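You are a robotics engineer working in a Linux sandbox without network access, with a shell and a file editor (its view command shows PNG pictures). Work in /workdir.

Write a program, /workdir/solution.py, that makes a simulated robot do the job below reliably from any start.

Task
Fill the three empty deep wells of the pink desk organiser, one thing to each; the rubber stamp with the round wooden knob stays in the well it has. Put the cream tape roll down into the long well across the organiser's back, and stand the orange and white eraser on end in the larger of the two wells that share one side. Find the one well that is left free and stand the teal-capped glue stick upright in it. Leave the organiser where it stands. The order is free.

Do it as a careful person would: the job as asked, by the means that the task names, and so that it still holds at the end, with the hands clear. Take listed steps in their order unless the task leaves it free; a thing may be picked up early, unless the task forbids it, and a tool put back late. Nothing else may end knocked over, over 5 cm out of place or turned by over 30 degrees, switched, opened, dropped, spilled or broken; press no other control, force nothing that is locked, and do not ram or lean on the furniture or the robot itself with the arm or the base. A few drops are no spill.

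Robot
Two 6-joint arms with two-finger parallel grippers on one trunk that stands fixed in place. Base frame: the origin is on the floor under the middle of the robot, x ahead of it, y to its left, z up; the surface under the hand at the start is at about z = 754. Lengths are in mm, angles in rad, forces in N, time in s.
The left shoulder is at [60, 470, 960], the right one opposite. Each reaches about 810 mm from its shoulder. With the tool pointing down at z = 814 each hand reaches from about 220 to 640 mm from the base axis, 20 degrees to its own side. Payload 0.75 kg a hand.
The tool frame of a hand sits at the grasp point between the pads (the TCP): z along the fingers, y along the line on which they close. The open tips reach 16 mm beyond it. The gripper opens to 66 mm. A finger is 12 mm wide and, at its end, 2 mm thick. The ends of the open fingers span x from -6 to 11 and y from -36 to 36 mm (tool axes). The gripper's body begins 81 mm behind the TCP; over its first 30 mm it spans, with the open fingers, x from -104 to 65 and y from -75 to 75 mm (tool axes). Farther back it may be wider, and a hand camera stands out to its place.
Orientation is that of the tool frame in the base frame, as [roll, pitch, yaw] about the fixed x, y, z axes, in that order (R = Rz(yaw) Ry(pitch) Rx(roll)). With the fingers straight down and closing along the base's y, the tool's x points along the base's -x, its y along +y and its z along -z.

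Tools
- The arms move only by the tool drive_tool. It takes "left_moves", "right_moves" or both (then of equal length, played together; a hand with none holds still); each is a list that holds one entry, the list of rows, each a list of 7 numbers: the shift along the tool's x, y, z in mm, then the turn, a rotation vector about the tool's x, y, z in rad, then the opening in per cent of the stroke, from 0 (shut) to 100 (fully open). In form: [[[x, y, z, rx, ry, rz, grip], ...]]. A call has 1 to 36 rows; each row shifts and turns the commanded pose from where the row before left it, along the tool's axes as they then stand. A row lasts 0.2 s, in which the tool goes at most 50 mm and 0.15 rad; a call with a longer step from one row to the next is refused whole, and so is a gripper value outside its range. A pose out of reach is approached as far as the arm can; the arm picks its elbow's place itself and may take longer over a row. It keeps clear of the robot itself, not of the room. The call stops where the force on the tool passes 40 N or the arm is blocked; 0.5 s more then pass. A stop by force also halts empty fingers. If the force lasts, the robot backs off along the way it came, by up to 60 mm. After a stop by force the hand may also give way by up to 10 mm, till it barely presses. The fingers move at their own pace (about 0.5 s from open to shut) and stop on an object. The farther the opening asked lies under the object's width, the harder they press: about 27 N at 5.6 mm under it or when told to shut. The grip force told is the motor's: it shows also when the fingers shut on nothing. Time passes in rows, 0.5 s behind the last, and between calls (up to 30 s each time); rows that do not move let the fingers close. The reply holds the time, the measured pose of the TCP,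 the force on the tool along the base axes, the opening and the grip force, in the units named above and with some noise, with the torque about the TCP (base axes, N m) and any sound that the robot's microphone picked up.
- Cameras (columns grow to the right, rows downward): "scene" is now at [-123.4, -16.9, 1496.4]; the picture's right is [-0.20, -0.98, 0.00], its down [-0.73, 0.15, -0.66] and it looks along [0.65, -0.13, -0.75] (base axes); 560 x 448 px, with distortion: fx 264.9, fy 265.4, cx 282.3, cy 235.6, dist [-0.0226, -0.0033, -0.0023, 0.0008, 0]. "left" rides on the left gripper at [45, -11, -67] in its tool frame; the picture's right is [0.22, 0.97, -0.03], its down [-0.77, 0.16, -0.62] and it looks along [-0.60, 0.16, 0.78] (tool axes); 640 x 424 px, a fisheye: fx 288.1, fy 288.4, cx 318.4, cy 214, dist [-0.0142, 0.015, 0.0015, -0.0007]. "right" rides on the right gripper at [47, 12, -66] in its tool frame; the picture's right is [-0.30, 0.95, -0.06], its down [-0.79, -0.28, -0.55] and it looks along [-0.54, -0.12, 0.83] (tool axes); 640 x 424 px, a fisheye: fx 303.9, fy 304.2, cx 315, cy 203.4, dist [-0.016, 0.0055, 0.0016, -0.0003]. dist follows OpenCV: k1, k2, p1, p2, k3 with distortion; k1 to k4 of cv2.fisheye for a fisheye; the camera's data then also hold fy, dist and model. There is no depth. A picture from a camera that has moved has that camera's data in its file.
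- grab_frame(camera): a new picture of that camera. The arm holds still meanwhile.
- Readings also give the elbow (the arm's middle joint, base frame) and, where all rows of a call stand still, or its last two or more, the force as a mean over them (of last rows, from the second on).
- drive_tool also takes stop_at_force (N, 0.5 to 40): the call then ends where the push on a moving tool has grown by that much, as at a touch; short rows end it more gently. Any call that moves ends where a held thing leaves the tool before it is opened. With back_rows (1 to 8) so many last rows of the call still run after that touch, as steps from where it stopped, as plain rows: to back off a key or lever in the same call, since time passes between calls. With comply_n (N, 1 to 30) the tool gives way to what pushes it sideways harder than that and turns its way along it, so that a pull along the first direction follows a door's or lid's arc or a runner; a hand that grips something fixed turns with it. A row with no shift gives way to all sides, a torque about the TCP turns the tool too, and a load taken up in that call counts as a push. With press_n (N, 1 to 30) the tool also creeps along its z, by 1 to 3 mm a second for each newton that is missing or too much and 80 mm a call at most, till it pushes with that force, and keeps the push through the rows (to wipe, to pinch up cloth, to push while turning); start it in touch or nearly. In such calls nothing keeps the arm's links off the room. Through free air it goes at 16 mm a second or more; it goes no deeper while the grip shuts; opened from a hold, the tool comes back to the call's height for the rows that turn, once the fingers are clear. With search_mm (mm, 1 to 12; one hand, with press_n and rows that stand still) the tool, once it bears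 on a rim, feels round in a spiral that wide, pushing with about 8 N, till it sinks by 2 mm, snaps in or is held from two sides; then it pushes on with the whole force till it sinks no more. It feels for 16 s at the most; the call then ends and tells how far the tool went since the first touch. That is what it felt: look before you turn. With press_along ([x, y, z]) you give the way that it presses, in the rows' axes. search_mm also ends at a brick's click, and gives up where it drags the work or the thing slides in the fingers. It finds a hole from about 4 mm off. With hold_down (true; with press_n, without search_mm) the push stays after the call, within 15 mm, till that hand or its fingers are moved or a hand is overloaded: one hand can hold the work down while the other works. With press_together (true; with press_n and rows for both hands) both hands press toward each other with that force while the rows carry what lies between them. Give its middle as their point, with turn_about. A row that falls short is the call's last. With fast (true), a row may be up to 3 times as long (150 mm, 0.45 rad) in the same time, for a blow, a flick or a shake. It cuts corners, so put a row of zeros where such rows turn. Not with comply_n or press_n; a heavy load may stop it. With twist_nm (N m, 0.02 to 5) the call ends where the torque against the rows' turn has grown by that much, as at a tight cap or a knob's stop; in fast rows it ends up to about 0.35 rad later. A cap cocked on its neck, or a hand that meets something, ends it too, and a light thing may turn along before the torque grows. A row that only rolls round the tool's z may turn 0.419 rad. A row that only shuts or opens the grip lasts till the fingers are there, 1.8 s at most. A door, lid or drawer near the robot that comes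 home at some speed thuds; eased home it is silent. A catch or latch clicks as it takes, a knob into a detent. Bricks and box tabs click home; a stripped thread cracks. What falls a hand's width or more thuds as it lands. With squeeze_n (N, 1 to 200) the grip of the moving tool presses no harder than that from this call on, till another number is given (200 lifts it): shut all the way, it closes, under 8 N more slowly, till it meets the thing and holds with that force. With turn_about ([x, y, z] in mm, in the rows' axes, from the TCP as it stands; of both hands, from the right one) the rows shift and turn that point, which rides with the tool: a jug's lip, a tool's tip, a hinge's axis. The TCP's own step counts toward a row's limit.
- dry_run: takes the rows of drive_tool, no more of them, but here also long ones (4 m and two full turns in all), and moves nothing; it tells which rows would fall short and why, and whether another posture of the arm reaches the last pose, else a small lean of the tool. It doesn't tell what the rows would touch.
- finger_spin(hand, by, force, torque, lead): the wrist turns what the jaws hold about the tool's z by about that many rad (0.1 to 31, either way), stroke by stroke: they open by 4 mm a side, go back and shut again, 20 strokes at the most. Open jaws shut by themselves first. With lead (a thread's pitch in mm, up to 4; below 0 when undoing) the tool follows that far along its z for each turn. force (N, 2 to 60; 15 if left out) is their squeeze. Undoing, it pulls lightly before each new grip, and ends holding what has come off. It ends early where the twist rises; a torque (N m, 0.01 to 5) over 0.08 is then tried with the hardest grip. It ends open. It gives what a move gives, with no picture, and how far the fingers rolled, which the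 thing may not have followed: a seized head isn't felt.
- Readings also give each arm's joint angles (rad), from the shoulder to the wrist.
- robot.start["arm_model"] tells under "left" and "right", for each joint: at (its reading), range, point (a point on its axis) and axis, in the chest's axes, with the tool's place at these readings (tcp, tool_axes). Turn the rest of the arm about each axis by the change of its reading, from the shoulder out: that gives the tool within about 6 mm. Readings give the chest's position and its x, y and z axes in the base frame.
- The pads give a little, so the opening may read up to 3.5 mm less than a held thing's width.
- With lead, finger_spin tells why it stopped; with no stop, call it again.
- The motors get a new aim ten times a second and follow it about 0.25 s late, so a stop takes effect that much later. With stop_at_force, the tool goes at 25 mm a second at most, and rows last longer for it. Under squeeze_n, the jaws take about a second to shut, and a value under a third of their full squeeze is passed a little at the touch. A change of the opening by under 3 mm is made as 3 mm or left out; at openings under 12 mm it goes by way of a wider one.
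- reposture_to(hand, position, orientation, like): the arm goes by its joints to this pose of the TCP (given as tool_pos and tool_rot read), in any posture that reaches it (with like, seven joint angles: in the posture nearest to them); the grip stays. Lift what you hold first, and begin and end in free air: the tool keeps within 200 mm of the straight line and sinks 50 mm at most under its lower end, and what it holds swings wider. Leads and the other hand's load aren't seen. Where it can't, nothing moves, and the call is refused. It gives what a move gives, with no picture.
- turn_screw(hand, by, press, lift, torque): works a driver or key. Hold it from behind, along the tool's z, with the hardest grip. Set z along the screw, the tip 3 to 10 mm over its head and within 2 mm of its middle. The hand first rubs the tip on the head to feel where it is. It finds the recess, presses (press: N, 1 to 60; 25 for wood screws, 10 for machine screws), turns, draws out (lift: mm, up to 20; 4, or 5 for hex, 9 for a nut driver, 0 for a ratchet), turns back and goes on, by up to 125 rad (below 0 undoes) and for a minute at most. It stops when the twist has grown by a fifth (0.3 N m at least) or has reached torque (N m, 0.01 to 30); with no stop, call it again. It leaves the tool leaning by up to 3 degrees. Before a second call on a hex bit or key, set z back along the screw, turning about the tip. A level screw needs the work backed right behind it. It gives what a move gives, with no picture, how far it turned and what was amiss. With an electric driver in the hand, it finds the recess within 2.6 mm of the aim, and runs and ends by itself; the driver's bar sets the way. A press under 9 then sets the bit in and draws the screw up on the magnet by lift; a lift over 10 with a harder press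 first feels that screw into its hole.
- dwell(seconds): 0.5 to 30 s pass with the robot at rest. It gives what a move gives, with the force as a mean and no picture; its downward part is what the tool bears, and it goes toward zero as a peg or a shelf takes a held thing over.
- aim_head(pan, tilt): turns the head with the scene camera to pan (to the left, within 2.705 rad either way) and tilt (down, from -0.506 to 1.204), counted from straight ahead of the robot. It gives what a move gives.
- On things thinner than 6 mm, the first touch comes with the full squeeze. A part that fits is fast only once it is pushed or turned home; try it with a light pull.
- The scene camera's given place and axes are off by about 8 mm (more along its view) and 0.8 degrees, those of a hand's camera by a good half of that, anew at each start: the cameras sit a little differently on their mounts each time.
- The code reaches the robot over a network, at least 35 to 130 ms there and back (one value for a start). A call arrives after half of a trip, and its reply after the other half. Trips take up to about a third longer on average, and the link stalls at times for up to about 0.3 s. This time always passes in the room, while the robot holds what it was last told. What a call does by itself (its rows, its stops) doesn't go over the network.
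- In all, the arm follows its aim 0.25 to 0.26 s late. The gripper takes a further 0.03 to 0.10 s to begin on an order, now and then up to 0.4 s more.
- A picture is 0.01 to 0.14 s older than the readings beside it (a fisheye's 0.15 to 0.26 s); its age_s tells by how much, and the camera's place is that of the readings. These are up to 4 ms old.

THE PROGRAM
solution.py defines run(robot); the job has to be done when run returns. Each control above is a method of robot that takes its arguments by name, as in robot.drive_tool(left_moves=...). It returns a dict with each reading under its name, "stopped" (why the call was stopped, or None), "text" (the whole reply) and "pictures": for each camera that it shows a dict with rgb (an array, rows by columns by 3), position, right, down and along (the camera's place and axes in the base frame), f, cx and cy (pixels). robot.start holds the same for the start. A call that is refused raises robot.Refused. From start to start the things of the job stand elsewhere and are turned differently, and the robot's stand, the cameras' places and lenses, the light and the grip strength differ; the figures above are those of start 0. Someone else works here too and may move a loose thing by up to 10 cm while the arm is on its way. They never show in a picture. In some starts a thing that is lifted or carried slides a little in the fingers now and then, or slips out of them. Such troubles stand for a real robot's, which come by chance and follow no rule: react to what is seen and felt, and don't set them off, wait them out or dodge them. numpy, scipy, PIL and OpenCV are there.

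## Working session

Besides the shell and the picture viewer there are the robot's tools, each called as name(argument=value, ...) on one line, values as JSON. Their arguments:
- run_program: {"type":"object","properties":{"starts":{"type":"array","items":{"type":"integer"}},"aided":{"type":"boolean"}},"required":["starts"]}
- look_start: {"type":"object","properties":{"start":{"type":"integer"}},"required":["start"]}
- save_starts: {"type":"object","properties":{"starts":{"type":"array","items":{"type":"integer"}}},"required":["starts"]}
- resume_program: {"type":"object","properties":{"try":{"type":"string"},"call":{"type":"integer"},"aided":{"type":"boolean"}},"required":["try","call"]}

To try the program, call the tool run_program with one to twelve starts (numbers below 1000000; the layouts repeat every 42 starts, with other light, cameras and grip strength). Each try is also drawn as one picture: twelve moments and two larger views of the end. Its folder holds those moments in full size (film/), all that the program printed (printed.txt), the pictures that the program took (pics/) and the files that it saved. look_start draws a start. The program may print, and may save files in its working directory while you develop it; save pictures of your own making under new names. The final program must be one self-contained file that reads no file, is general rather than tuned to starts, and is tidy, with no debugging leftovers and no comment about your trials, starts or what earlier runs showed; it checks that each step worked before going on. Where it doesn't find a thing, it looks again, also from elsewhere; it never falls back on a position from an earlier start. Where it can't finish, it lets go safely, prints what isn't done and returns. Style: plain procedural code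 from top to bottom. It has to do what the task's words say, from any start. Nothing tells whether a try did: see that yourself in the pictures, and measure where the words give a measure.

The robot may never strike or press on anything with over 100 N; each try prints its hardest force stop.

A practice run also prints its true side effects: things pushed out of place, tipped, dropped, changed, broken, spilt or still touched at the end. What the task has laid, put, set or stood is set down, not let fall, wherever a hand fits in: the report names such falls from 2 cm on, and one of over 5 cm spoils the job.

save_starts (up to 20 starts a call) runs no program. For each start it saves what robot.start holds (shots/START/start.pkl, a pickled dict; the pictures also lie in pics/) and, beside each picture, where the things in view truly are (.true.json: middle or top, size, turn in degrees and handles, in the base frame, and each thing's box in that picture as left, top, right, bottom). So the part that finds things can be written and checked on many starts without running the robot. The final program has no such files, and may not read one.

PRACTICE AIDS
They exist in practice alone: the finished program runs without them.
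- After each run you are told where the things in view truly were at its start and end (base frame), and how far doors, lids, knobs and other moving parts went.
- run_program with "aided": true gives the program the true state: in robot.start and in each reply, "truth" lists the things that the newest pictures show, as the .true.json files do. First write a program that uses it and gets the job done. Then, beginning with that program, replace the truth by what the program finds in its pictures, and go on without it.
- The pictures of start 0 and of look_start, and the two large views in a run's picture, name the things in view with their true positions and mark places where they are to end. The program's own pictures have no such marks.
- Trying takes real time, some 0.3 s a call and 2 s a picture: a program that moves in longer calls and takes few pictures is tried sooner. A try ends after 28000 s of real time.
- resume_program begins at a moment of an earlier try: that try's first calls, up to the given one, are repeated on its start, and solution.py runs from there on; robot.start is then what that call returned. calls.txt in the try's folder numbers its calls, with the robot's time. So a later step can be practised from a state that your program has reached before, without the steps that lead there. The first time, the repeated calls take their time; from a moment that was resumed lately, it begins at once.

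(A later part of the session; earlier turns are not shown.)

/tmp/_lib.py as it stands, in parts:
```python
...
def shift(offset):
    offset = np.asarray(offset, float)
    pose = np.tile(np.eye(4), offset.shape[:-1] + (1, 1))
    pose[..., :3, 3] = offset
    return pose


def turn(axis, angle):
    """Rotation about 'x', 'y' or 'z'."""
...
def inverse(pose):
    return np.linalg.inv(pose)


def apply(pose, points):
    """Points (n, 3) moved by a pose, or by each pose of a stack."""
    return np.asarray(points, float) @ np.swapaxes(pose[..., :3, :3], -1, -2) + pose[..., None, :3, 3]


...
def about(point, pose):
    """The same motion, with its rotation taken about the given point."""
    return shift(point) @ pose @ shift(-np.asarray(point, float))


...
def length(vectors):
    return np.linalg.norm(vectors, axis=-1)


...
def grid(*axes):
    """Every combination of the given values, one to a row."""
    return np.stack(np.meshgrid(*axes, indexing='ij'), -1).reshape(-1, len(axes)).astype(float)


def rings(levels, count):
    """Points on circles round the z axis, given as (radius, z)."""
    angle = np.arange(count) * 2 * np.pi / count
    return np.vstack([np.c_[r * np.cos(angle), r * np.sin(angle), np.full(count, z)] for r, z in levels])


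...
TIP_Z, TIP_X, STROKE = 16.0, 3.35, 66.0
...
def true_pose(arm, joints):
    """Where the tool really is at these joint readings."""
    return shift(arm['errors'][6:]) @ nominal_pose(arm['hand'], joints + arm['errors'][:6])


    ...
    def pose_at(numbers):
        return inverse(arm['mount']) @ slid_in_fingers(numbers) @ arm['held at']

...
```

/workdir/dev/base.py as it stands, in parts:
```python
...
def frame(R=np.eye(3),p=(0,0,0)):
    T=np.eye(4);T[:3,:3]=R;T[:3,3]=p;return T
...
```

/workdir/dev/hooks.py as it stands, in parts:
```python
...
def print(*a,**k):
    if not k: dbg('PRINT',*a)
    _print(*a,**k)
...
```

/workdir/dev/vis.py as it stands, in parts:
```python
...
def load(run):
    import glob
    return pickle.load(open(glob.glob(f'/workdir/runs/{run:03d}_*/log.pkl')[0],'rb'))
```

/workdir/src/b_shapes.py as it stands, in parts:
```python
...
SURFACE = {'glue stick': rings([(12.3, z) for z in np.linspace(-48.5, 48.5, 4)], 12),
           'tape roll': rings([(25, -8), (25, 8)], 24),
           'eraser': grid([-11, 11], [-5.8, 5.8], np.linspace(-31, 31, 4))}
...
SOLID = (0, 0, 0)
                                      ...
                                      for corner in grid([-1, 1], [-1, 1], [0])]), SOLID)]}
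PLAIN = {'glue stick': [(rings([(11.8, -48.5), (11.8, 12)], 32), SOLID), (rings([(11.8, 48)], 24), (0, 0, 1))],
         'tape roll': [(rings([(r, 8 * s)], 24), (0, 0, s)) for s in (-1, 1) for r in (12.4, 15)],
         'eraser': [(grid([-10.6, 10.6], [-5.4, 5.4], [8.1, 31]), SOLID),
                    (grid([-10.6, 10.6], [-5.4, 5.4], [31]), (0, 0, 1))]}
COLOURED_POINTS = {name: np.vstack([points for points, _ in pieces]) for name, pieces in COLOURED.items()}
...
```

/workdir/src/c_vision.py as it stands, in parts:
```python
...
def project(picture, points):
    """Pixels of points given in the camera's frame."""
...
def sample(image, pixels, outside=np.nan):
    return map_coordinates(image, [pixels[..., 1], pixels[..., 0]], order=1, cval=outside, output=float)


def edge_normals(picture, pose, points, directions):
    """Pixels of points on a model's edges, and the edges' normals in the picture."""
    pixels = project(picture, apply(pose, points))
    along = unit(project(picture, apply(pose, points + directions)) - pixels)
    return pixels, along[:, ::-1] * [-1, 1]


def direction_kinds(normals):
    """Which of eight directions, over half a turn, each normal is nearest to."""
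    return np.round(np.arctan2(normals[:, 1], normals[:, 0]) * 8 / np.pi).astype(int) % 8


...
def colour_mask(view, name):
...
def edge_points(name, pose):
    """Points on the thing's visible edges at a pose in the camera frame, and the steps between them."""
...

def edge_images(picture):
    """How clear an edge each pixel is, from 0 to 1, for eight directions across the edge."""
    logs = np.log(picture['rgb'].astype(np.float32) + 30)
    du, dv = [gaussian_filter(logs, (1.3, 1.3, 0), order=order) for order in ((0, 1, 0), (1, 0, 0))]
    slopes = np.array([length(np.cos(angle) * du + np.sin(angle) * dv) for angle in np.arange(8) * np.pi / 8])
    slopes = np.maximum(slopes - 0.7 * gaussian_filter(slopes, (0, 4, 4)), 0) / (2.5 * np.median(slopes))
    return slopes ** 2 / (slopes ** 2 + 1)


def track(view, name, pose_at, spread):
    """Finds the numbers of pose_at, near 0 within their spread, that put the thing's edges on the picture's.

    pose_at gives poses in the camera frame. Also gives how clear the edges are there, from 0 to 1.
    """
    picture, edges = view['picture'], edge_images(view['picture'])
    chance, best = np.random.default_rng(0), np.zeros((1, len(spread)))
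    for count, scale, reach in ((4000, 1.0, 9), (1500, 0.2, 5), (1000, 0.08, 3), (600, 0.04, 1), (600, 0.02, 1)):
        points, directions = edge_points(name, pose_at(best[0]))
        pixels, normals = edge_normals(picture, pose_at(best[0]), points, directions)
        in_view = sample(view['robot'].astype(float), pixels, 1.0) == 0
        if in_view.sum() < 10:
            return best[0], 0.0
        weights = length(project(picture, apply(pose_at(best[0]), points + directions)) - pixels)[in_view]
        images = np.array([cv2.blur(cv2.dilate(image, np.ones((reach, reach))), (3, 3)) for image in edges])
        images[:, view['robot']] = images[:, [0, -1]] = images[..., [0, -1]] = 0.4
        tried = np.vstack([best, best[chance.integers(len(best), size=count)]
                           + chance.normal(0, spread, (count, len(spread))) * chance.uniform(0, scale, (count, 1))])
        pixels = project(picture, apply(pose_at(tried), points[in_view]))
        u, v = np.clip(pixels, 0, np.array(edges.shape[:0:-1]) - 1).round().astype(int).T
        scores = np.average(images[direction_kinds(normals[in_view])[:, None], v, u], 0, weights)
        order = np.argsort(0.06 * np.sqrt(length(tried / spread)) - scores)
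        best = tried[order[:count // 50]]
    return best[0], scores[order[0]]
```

View /tmp/m.png

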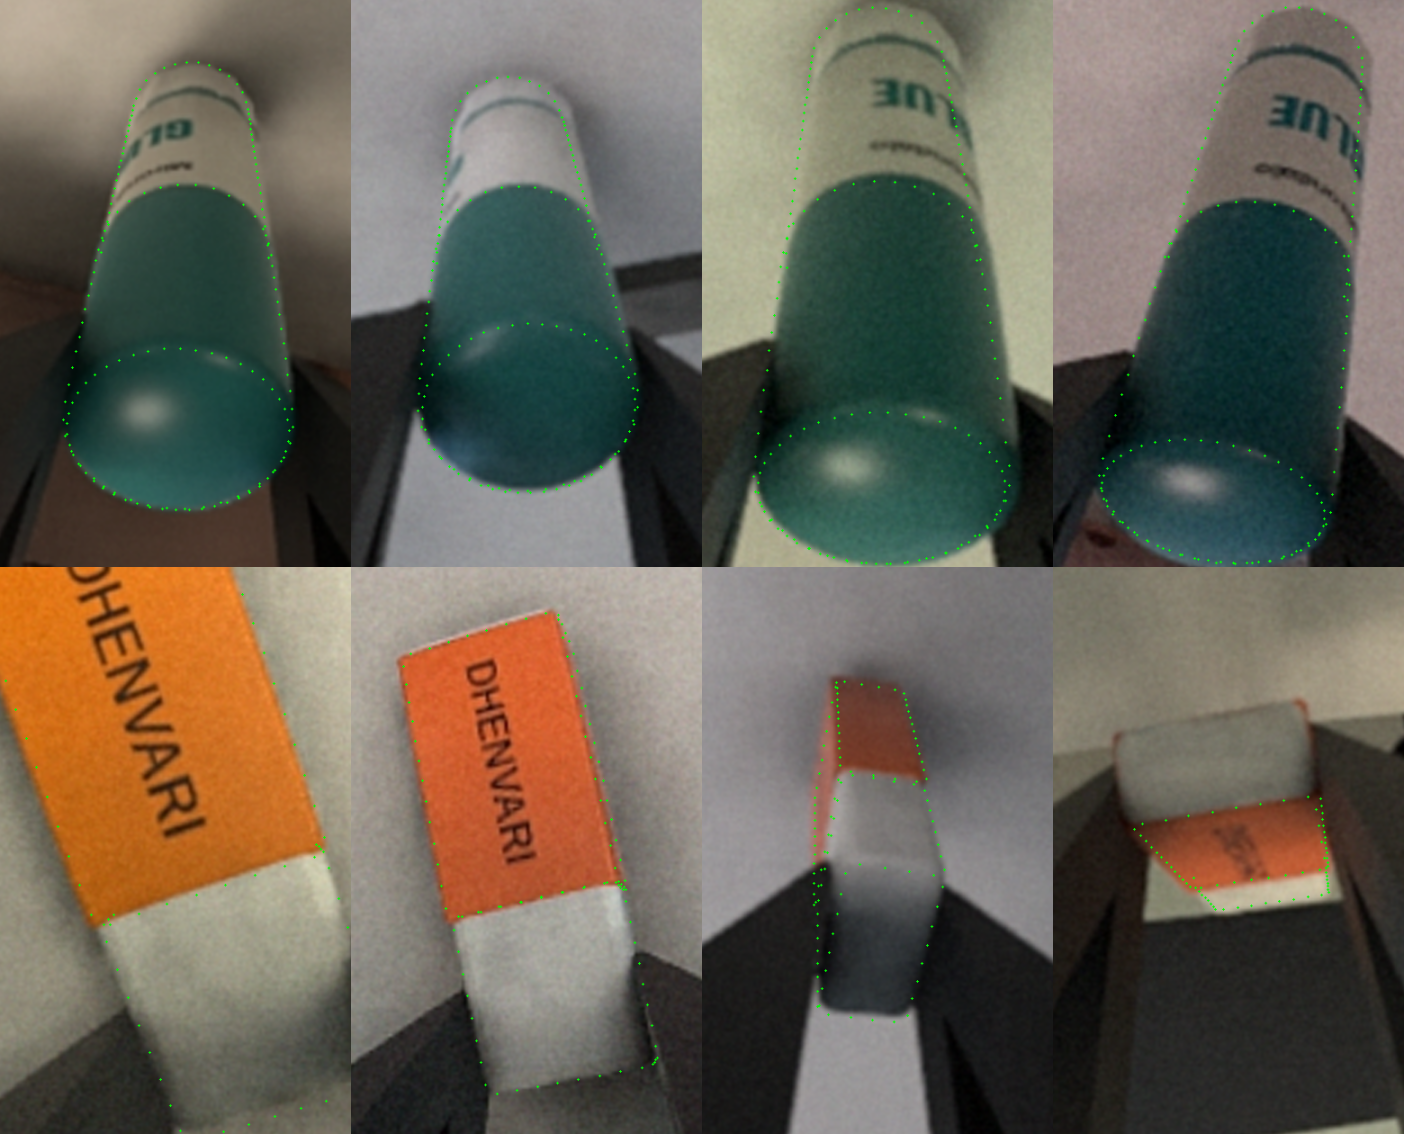

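```bash
cd /workdir; cat > dev/ed.py <<'EOF'
def sub(f,a,b,n=1):
    f='/workdir/src/'+f;s=open(f).read();assert a in s,(f,a);open(f,'w').write(s.replace(a,b) if n==0 else s.replace(a,b,n))
def put(f,name,code):
    """replace a top-level function"""
    import re
    f='/workdir/src/'+f;s=open(f).read();a=s.index('def '+name+'(');m=re.search(r'\n\n\n',s[a:]);b=a+m.end() if m else len(s)
    open(f,'w').write(s[:a]+(code.strip('\n')+'\n\n\n' if code else '')+s[b:])
EOF
cd dev; python3 - <<'EOF'
from ed import *
sub('b_shapes.py',"rings([(11.8, -48.5), (11.8, 12)], 32)","rings([(11.6, -48.5), (12.15, -47), (12.15, 12)], 32)")
sub('b_shapes.py',"""[8.1, 31]), SOLID),
                    (grid([-10.6, 10.6], [-5.4, 5.4], [31]), (0, 0, 1))]}""","""[8.1, 30.7]), SOLID)]
         + [(grid([-10.6, 10.6], [-5.4, 5.4], [30.7 * s]), (0, 0, s)) for s in (-1, 1)]}""")
put('c_vision.py','edge_images','''
def slopes_across(image, blur):
    """The steepness of an image with several channels in each of eight directions."""
    du, dv = [gaussian_filter(image, (blur, blur, 0), order=order) for order in ((0, 1, 0), (1, 0, 0))]
    return np.array([length(du * np.cos(angle) + dv * np.sin(angle)) for angle in np.arange(8) * np.pi / 8], np.float32)


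def edge_images(view, name):
    """How clear an edge each pixel is, from 0 to 1, by direction. Borders of the thing's colour count most."""
    slopes = slopes_across(np.log(view['picture']['rgb'].astype(np.float32) + 30), 1.3)
    slopes = np.maximum(slopes - 0.7 * gaussian_filter(slopes, (0, 4, 4)), 0) / (2.5 * np.median(slopes))
    coloured = cv2.medianBlur(colour_mask(view, name).astype(np.uint8), 5)[..., None].astype(np.float32)
    return slopes ** 2 / (slopes ** 2 + 1) * np.minimum(0.5 + 4 * slopes_across(coloured, 2.5), 1)
''')
put('c_vision.py','track','''
def track(view, name, pose_at, spread):
    """Finds the numbers of pose_at, near 0 within their spread, that put the thing's edges on the picture's.

    pose_at gives poses in the camera frame. Also gives how clear the edges are there, from 0 to 1.
    """
    picture, edges = view['picture'], edge_images(view, name)
    chance, best = np.random.default_rng(0), np.zeros((1, len(spread)))
    for count, scale, reach in ((7000, 1, 11), (3000, 0.2, 7), (2000, 0.1, 3), (1000, 0.05, 1), (600, 0.03, 1)):
        points, directions = edge_points(name, pose_at(best[0]))
        pixels, normals = edge_normals(picture, pose_at(best[0]), points, directions)
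        used = np.flatnonzero(sample(view['robot'].astype(float), pixels, 1.0) == 0)[::1 + reach // 6]
        if len(used) < 8:
            return best[0], 0.0
        weights = length(project(picture, apply(pose_at(best[0]), points + directions)) - pixels)[used]
        images = np.array([cv2.blur(cv2.dilate(image, np.ones((reach, reach))), (reach // 2 * 2 + 1,) * 2) for image in edges])
        images[:, view['robot']] = images[:, [0, -1]] = images[..., [0, -1]] = 0.3
        first, second, third = best[chance.integers(len(best), size=(3, count))]
        noise = chance.normal(0, spread, first.shape) * scale * chance.random((count, 1)) ** 0.5
        tried = np.vstack([best, first + noise + (second - third) * chance.random((count, 1)) ** 3])
        pixels = project(picture, apply(pose_at(tried), points[used]).astype(np.float32))
        u, v = np.clip(pixels, 0, np.array(edges.shape[:0:-1]) - 1).round().astype(int).T
        scores = np.average(images[direction_kinds(normals[used])[:, None], v, u], 0, weights)
        order = np.argsort(0.02 * length(tried / spread) - scores)
        best = tried[order[:count // 60]]
    return best[0], scores[order[0]]
''')
EOF
cat > hand2.py <<'EOF'
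from lib import *
E=pickle.load(open('/tmp/hand.pkl','rb'))
def sl(n): return shift(n[...,:3])@about([TIP_X,0,TIP_Z],turn('y',n[...,3])@turn('x',n[...,4])@turn('z',n[...,5]))
W=[11,.8,11,.22,.015,.015];TI=[1.2,.8,1.2,.015,.015,.015]
def dist(name,A,B):
    a,b=apply(A,SURFACE[name]),apply(B,SURFACE[name] if name!='tape roll' else rings([(25,-8),(25,8)],200))
    return length(a-b).max() if name!='tape roll' else length(a[:,None]-b).min(1).max()
def one(ep):
    rng=np.random.default_rng(1);H=ep[0][1]['held at'];R=[]
    for tag,arm,v in ep:
        name=arm['holds'];C=inverse(arm['mount']);t=time.time()
        n,sc=track(v,name,lambda n:C@sl(n)@H,W);t=time.time()-t;P=sl(n)@H
        n1,s1=track(v,name,lambda n:C@sl(n)@H,TI)
        up=true_pose(arm,arm['joints'])[2,:3]*[1,0,1]
        H2=sl(np.r_[up*rng.uniform(6,18),rng.normal(0,.12),0,0])@H
        n2,s2=track(v,name,lambda n:C@sl(n)@H2,W);s3=track(v,name,lambda n:C@sl(n)@H2,TI)[1]
        R.append((tag,name[0],sc,sc-s1,dist(name,P,H),s2-s3,dist(name,sl(n2)@H2,H),n,P,sl(n2)@H2))
    return R
if __name__=='__main__':
    from multiprocessing import Pool
    R=sum(Pool(2).map(one,E),[]);pickle.dump(R,open('/tmp/R.pkl','wb'))
    for k in 'gte':
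        A=np.array([r[2:7] for r in R if r[1]==k]);print(k,len(A));print(np.percentile(A,[0,10,50,90,100],0).T.round(2))
    for r in R:
        if r[3]>.04 or r[6]>7: print(r[0],r[1],np.round(r[2:7],2),(r[7][:4]*[1,1,1,57]).round(1))
EOF
time OMP_NUM_THREADS=1 python3 hand2.py
```

```text
g 46
[[ 0.58  0.61  0.67  0.9   0.96]
 [-0.01 -0.    0.02  0.29  0.42]
 [ 0.41  1.    3.65 16.21 18.95]
 [ 0.02  0.09  0.31  0.38  0.56]
 [ 0.85  1.16  4.04 13.84 27.97]]
t 76
[[ 0.38  0.48  0.7   0.89  0.98]
 [-0.01 -0.    0.01  0.06  0.28]
 [ 0.38  0.62  1.43  5.98  8.8 ]
 [-0.02  0.1   0.32  0.58  0.7 ]
 [ 0.45  0.64  1.52  5.99  8.96]]
e 56
[[ 0.41  0.7   0.77  0.86  0.91]
 [-0.08 -0.01  0.01  0.22  0.36]
 [ 0.52  0.77  2.39  7.86 26.82]
 [ 0.03  0.09  0.25  0.4   0.52]
 [ 0.6   0.88  2.47 15.04 32.6 ]]
10:0 38 g [0.65 0.04 2.51 0.34 2.36] [-1.4  0.1  1.7  0.8]
10:0 228 e [0.77 0.21 6.45 0.27 6.28] [ 2.3  0.5 -2.9  3. ]
10:0 231 e [0.79 0.2  6.51 0.06 6.57] [ 2.2  0.3 -3.2  2.8]
10:0 233 e [0.76 0.24 6.1  0.03 6.28] [ 2.1  0.3 -3.1  2.5]
11:0 72 t [0.79 0.04 1.56 0.47 1.75] [ 0.7  0.  -1.  -0.6]
11:0 74 t [0.81 0.05 2.4  0.07 2.34] [ 1.1 -0.  -1.   2.2]
11:12 77 t [0.57 0.05 2.28 0.1  1.61] [ 0.8 -0.  -1.7 -0.8]
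11:27 43 g [ 0.61 -0.01  1.44  0.18 15.04] [ 0.3 -0.2 -1.1 -0.8]
11:29 35 g [0.96 0.1  5.   0.56 5.47] [-0.3 -0.1 -1.  -2.9]
11:29 37 g [ 0.95  0.09  5.14  0.19 27.97] [-0.4 -0.1 -0.8 -3. ]
11:29 40 g [0.88 0.09 5.49 0.26 4.21] [-0.2 -0.1 -1.4 -3.1]
12:42 43 g [0.66 0.02 7.4  0.32 7.2 ] [-1.  -0.1  6.4  3.8]
12:42 98 t [0.92 0.09 4.88 0.15 4.27] [ 3.1  0.   3.7 -1.4]
12:42 99 t [0.93 0.09 4.97 0.49 4.79] [ 2.8  0.   4.1 -0.5]
12:42 101 t [0.88 0.07 4.83 0.17 4.85] [ 2.8 -0.1  3.9 -0.7]
12:54 45 g [0.64 0.01 8.09 0.37 7.21] [-0.2  0.4 -0.9  5.1]
12:54 54 g [0.64 0.05 5.81 0.39 7.01] [-0.2 -0.1 -1.4 -3.9]
12:54 85 t [0.54 0.07 2.16 0.19 2.35] [ 1.2 -0.  -1.7  0.2]
12:54 97 t [0.51 0.04 1.89 0.41 4.21] [ 1.2  0.1 -0.9 -0.7]
12:54 135 e [ 0.91  0.26 26.82  0.3  23.48] [-20.2   0.3  14.7  12.1]
12:54 139 e [ 0.88  0.22 25.61  0.5  27.82] [-19.3   0.1  13.7  12.2]
12:54 141 e [ 0.87  0.22 25.42  0.36 22.97] [-19.3   0.4  13.5  11.9]
12:54 144 e [ 0.89  0.23 24.15  0.38 25.12] [-18.5   0.3  12.5  11.9]
12:54 165 e [0.87 0.06 3.09 0.36 4.  ] [ 0.5  0.1 -3.  -0.3]
12:54 194 e [0.69 0.04 3.08 0.2  2.94] [-0.7  0.1 -2.   1.4]
12:54 196 e [0.71 0.05 3.39 0.3  3.14] [-0.3  0.2 -2.5  1.2]
12:54 198 e [0.71 0.07 2.81 0.23 2.89] [-0.7  0.1 -2.   1.1]
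12:54 200 e [0.71 0.05 2.38 0.27 2.35] [-0.4  0.  -2.1  0.3]
12:60 62 t [0.79 0.28 8.48 0.42 8.58] [1.1 0.8 4.3 8.8]
12:60 65 t [0.75 0.27 8.8  0.48 8.96] [1.5 0.6 5.4 9.1]
12:60 66 t [0.75 0.26 8.72 0.38 8.78] [1.5 0.7 5.3 9. ]
12:60 129 e [ 0.65  0.03  4.02  0.04 15.24] [-2.8 -0.2  2.8  0.2]
12:60 132 e [0.41 0.07 4.49 0.21 3.73] [-2.  -0.   2.   3.4]
12:60 134 e [ 0.43  0.09  4.52  0.09 11.51] [-2.2 -0.   2.2  3.1]
12:60 137 e [ 0.81  0.36  9.78  0.32 10.72] [ 2.3  0.1 -4.3  9.4]
12:60 140 e [ 0.74  0.2   9.21  0.19 14.84] [ 2.2 -0.6 -4.4  8.8]
12:65 67 t [0.5  0.04 2.15 0.12 2.05] [ 0.6 -0.  -1.7 -0.7]
12:65 70 t [0.66 0.06 3.85 0.28 4.22] [ 0.7 -0.2 -2.8 -2. ]
12:65 72 t [0.7  0.06 2.81 0.58 2.77] [ 1.  -0.1 -2.3  0.5]
12:65 75 t [0.67 0.07 3.05 0.55 3.1 ] [ 0.7 -0.  -2.5 -1. ]
12:65 163 e [0.74 0.05 4.92 0.25 5.37] [-1.5 -0.   3.9  3.1]
12:69 56 g [ 0.7   0.17 14.54  0.12 15.57] [11.8  0.1  8.3  0.1]
12:69 59 g [ 0.78  0.4  17.88  0.34 18.6 ] [10.7  0.7 12.8  4.6]
12:69 60 g [ 0.78  0.42 18.59  0.02 11.75] [10.3  0.7 13.7  6. ]
12:69 62 g [ 0.76  0.41 18.37  0.14 11.94] [10.9  0.7 12.3  5.7]
12:69 63 g [ 0.76  0.42 18.29  0.03 12.65] [10.8  0.6 12.6  5.5]
12:69 65 g [ 0.78  0.42 18.95  0.14 11.64] [10.8  0.7 12.7  6.4]
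12:71 36 g [0.91 0.06 6.25 0.43 4.86] [-0.  -0.1 -2.  -3.3]
12:71 39 g [ 0.86  0.15  7.9   0.31 22.59] [-1.  -0.  -1.4 -4.3]
12:71 40 g [0.86 0.14 7.41 0.1  8.42] [-1.1 -0.1 -0.8 -4.1]
12:71 42 g [0.88 0.15 6.65 0.37 7.42] [-0.8 -0.  -1.5 -3.5]
12:71 45 g [0.9  0.17 6.84 0.31 6.58] [-0.4  0.3 -1.9 -3.6]
12:71 64 t [0.77 0.05 2.27 0.37 2.03] [ 0.6  0.  -1.4 -1.6]
12:71 66 t [0.61 0.04 7.73 0.31 8.41] [-1.4  0.2  5.3 -5. ]
12:71 67 t [0.61 0.06 7.69 0.48 7.16] [-1.4  0.1  5.6 -4.3]
12:71 144 e [ 0.71  0.01  1.49  0.52 32.6 ] [-1.1 -0.2 -0.4 -0.3]
real	1m30.284s
user	2m34.048s
sys	0m6.961s
```

```bash
cd /workdir && ls && wc -l src/* && cat src/a_geom.py src/b_shapes.py
```

```text
__pycache__
build.sh
dev
pics
runs
shots
solution.py
src
start0
  136 src/a_geom.py
   90 src/b_shapes.py
  423 src/c_vision.py
  119 src/d_clear.py
  139 src/e_motion.py
  255 src/f_survey.py
  151 src/g_plan.py
  184 src/h_handle.py
    8 src/z_run.py
 1505 total
"""Puts the tape roll, the eraser and the glue stick into their wells of the desk organiser.

Lengths are in mm and angles in rad. A pose is a 4 x 4 matrix; most helpers take stacks of them.
"""
import itertools

import cv2
import numpy as np
from scipy.ndimage import gaussian_filter, map_coordinates
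from scipy.optimize import least_squares
from scipy.spatial.transform import Rotation

# ------------------------------------------------------------------ poses

QUARTER = np.pi / 2


def shift(offset):
    offset = np.asarray(offset, float)
    pose = np.tile(np.eye(4), offset.shape[:-1] + (1, 1))
    pose[..., :3, 3] = offset
    return pose


def turn(axis, angle):
    """Rotation about 'x', 'y' or 'z'."""
    i, j = {'x': (1, 2), 'y': (2, 0), 'z': (0, 1)}[axis]
    pose = np.tile(np.eye(4), np.shape(angle) + (1, 1))
    pose[..., i, i] = pose[..., j, j] = np.cos(angle)
    pose[..., j, i] = np.sin(angle)
    pose[..., i, j] = -np.sin(angle)
    return pose


def inverse(pose):
    return np.linalg.inv(pose)


def apply(pose, points):
    """Points (n, 3) moved by a pose, or by each pose of a stack."""
    return np.asarray(points, float) @ np.swapaxes(pose[..., :3, :3], -1, -2) + pose[..., None, :3, 3]


def from_vector(vector):
    pose = shift(vector[:3])
    pose[:3, :3] = Rotation.from_rotvec(vector[3:6]).as_matrix()
    return pose


def to_vector(pose):
    return np.concatenate([pose[..., :3, 3], Rotation.from_matrix(pose[..., :3, :3]).as_rotvec()], -1)


def about(point, pose):
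    """The same motion, with its rotation taken about the given point."""
    return shift(point) @ pose @ shift(-np.asarray(point, float))


def slid(pose, motion):
    """The pose slid by x and y and turned about the vertical."""
    return shift(motion[..., :3] * [1, 1, 0]) @ about(pose[:3, 3], turn('z', motion[..., 2])) @ pose


def raised(pose, height):
    return shift(np.multiply.outer(height, [0, 0, 1.0])) @ pose


def length(vectors):
    return np.linalg.norm(vectors, axis=-1)


def unit(vectors):
    return vectors / np.maximum(length(vectors), 1e-9)[..., None]


def grid(*axes):
    """Every combination of the given values, one to a row."""
    return np.stack(np.meshgrid(*axes, indexing='ij'), -1).reshape(-1, len(axes)).astype(float)


def rings(levels, count):
    """Points on circles round the z axis, given as (radius, z)."""
    angle = np.arange(count) * 2 * np.pi / count
    return np.vstack([np.c_[r * np.cos(angle), r * np.sin(angle), np.full(count, z)] for r, z in levels])


# ------------------------------------------------------------------ the arms' geometry

HANDS = ('left', 'right')
MIRROR = {'left': -1.0, 'right': 1.0}
SHOULDER = {'left': np.array([60.0, 470.0, 960.0]), 'right': np.array([60.0, -470.0, 960.0])}
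UPPER_ARM, UPPER_ARM_BEND, FOREARM, WRIST_TO_TCP = 305.85, 0.196, 300.0, 199.74
TIP_Z, TIP_X, STROKE = 16.0, 3.35, 66.0


def forearm_pose(hand, joints):
    """The forearm's frame at the wrist centre, x along the forearm."""
    q = np.moveaxis(np.asarray(joints, float), -1, 0)
    return (shift(SHOULDER[hand]) @ turn('z', MIRROR[hand] * q[0]) @ turn('y', q[1] + UPPER_ARM_BEND)
            @ shift([0, 0, UPPER_ARM]) @ turn('y', q[2] - UPPER_ARM_BEND - QUARTER) @ shift([FOREARM, 0, 0]))


def nominal_pose(hand, joints):
    """The tool pose that the robot reads at these joint angles."""
    q = np.moveaxis(np.asarray(joints, float), -1, 0)
    return (forearm_pose(hand, joints) @ turn('x', MIRROR[hand] * q[3]) @ turn('y', q[4])
            @ turn('x', MIRROR[hand] * q[5]) @ shift([WRIST_TO_TCP, 0, 0]) @ turn('y', QUARTER))


def nominal_joints(hand, pose):
    """Joint angles for a read pose; the elbow comes out straight where it is out of reach."""
    x, y, z = np.moveaxis(pose[..., :3, 3] - pose[..., :3, 2] * WRIST_TO_TCP - SHOULDER[hand], -1, 0)
    cosine = (x * x + y * y + z * z - UPPER_ARM ** 2 - FOREARM ** 2) / (2 * UPPER_ARM * FOREARM)
    bend = np.arccos(np.clip(cosine, -1, 1))
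    heading = np.arctan2(y, x)
    lift = np.arctan2(np.hypot(x, y), z) - np.arctan2(FOREARM * np.sin(bend), UPPER_ARM + FOREARM * np.cos(bend))
    wrist = turn('y', QUARTER - lift - bend) @ turn('z', -heading) @ pose @ turn('y', -QUARTER)
    side = MIRROR[hand]
    return np.stack([side * heading, lift - UPPER_ARM_BEND, bend + UPPER_ARM_BEND,
                     side * np.arctan2(wrist[..., 1, 0], -wrist[..., 2, 0]),
                     np.arccos(np.clip(wrist[..., 0, 0], -1, 1)),
                     side * np.arctan2(wrist[..., 0, 1], wrist[..., 0, 2])], -1)


def finger_corners(depth, opening, side):
    """The four corners of one finger's section at each depth behind its tip, in the tool frame.

    They come in the order: -x inner, -x outer, +x inner, +x outer.
    """
    depth = np.asarray(depth, float)
    across = (np.interp(depth, [0, 70, 90], [-1.55, -26.2, -27]),
              np.interp(depth, [0, 49, 60, 90], [8.25, 18.3, 27, 27]))
    outward = (0.096 * depth, np.interp(depth, [0, 55, 62], [2.05, 25.4, 26.5]))
    return np.array([np.c_[x, side * (opening / 2 + y), TIP_Z - depth] for x in across for y in outward])


# ------------------------------------------------------------------ the things' shapes

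# The organiser's frame stands on the desk under its middle: x to its right, y to its back.
RIM_HEIGHT, TRAY_WALL_HEIGHT, WELL_FLOOR = 100.0, 92.0, 4.0
CORNER_CENTRE, CORNER_RADIUS = np.array([85.5, 59.5]), 12.0
ORGANISER_BOX = grid([-100, 100], [-74, 74], [0, RIM_HEIGHT])
WELL = {'glue stick': np.array([[-97.5, -71.0], [-49.4, -34.2]]),
        'eraser': np.array([[-97.5, -31.7], [-49.4, 21.9]]),
        'tape roll': np.array([[-97.5, 24.4], [97.5, 71.5]])}

# A thing's frame is at its middle: z along the roll's axis, toward the cap, toward the white end.
NAMES = ('glue stick', 'tape roll', 'eraser')
HALF = {'glue stick': np.array([12.3, 12.3, 48.5]),
        'tape roll': np.array([25.0, 25.0, 8.0]),
        'eraser': np.array([11.0, 5.8, 31.0])}
SURFACE = {'glue stick': rings([(12.3, z) for z in np.linspace(-48.5, 48.5, 4)], 12),
           'tape roll': rings([(25, -8), (25, 8)], 24),
           'eraser': grid([-11, 11], [-5.8, 5.8], np.linspace(-31, 31, 4))}
RESTS = {'glue stick': [np.eye(4), turn('x', QUARTER)],
         'tape roll': [np.eye(4), turn('x', QUARTER)],
         'eraser': [turn('x', QUARTER), turn('y', QUARTER), np.eye(4), turn('x', np.pi)],
         'organiser': [np.eye(4)]}

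# What is coloured and what is plain on each thing, as convex pieces. A flat piece has the way that it faces.
SOLID = (0, 0, 0)
COLOURED = {'glue stick': [(rings([(12.1, 12), (12.3, 47), (11, 48.5)], 32), SOLID)],
            'tape roll': [(rings([(25, -8), (25, 8)], 48), SOLID)]
            + [(rings([(25, 8 * s)], 48), (0, 0, s)) for s in (-1, 1)],
            'eraser': [(grid([11 * s], [-5.8, 5.8], [-29.5, 8.1]), (s, 0, 0)) for s in (-1, 1)]
            + [(grid([-11, 11], [5.8 * s], [-29.5, 8.1]), (0, s, 0)) for s in (-1, 1)],
            'organiser': [(np.vstack([rings([(14.4, 0), (14.4, RIM_HEIGHT)], 8) + corner * [*CORNER_CENTRE, 0]
                                      for corner in grid([-1, 1], [-1, 1], [0])]), SOLID)]}
PLAIN = {'glue stick': [(rings([(11.6, -48.5), (12.15, -47), (12.15, 12)], 32), SOLID), (rings([(11.8, 48)], 24), (0, 0, 1))],
         'tape roll': [(rings([(r, 8 * s)], 24), (0, 0, s)) for s in (-1, 1) for r in (12.4, 15)],
         'eraser': [(grid([-10.6, 10.6], [-5.4, 5.4], [8.1, 30.7]), SOLID)]
         + [(grid([-10.6, 10.6], [-5.4, 5.4], [30.7 * s]), (0, 0, s)) for s in (-1, 1)]}
COLOURED_POINTS = {name: np.vstack([points for points, _ in pieces]) for name, pieces in COLOURED.items()}


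def rim_lines():
    """Points along the middle of the organiser's rims, and the rims' directions there."""
    side, back, inner, cross, split, radius = 98.75, 72.8, 48.2, 23.15, -32.95, 13.2
    lines = [([radius - side, back], [side - radius, back], RIM_HEIGHT),
             ([-inner, split], [-side, split], RIM_HEIGHT),
             ([5 - inner, cross], [inner - 5, cross], TRAY_WALL_HEIGHT)]
    for s in (-1, 1):
        lines += [([s * side, radius - back], [s * side, back - radius], RIM_HEIGHT),
                  ([s * inner, -back], [s * inner, cross], RIM_HEIGHT),
                  ([s * inner, cross], [s * side, cross], RIM_HEIGHT),
                  ([s * inner, -back], [s * (side - radius), -back], RIM_HEIGHT)]
    points, directions = [], []
    for first, last, height in lines:
        first, last = np.r_[first, height], np.r_[last, height]
        along, count = unit(last - first), int(length(last - first) / 4.5)
        points.append(np.linspace(first + 4 * along, last - 4 * along, count))
        directions.append(np.tile(along, (count, 1)))
    return np.vstack(points), np.vstack(directions)


RIM, RIM_DIRECTION = rim_lines()


def resting(name, pose, level):
    """The pose raised or lowered till the thing rests on that level."""
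    pose = pose.copy()
    pose[..., 2, 3] += level - apply(pose, SURFACE.get(name, ORGANISER_BOX))[..., 2].min(-1)
    return pose


def grasp_width(name, grasp):
    """The thing's width between the fingers, with the tool at this pose in its frame."""
    return np.ptp(SURFACE[name] @ grasp[:3, 1])


def depth_inside(name, points):
    """How deep points of a thing's frame lie under its outer surface."""
    depths = HALF[name] - np.abs(points)
    if name != 'eraser':
        depths[:, 0] = HALF[name][0] - length(points[:, :2])
    return depths.min(1)


def wall_gap(name, x, y):
    """How far points (organiser's frame) are inside the walls of this thing's well."""
    (left, front), (right, back) = WELL[name]
    corner = np.hypot(np.maximum(np.abs(x) - CORNER_CENTRE[0], 0), np.maximum(np.abs(y) - CORNER_CENTRE[1], 0))
    straight = np.minimum(np.minimum(x - left, right - x), np.minimum(y - front, back - y))
    return np.where(corner > 0, np.minimum(straight, CORNER_RADIUS - corner), straight)
```

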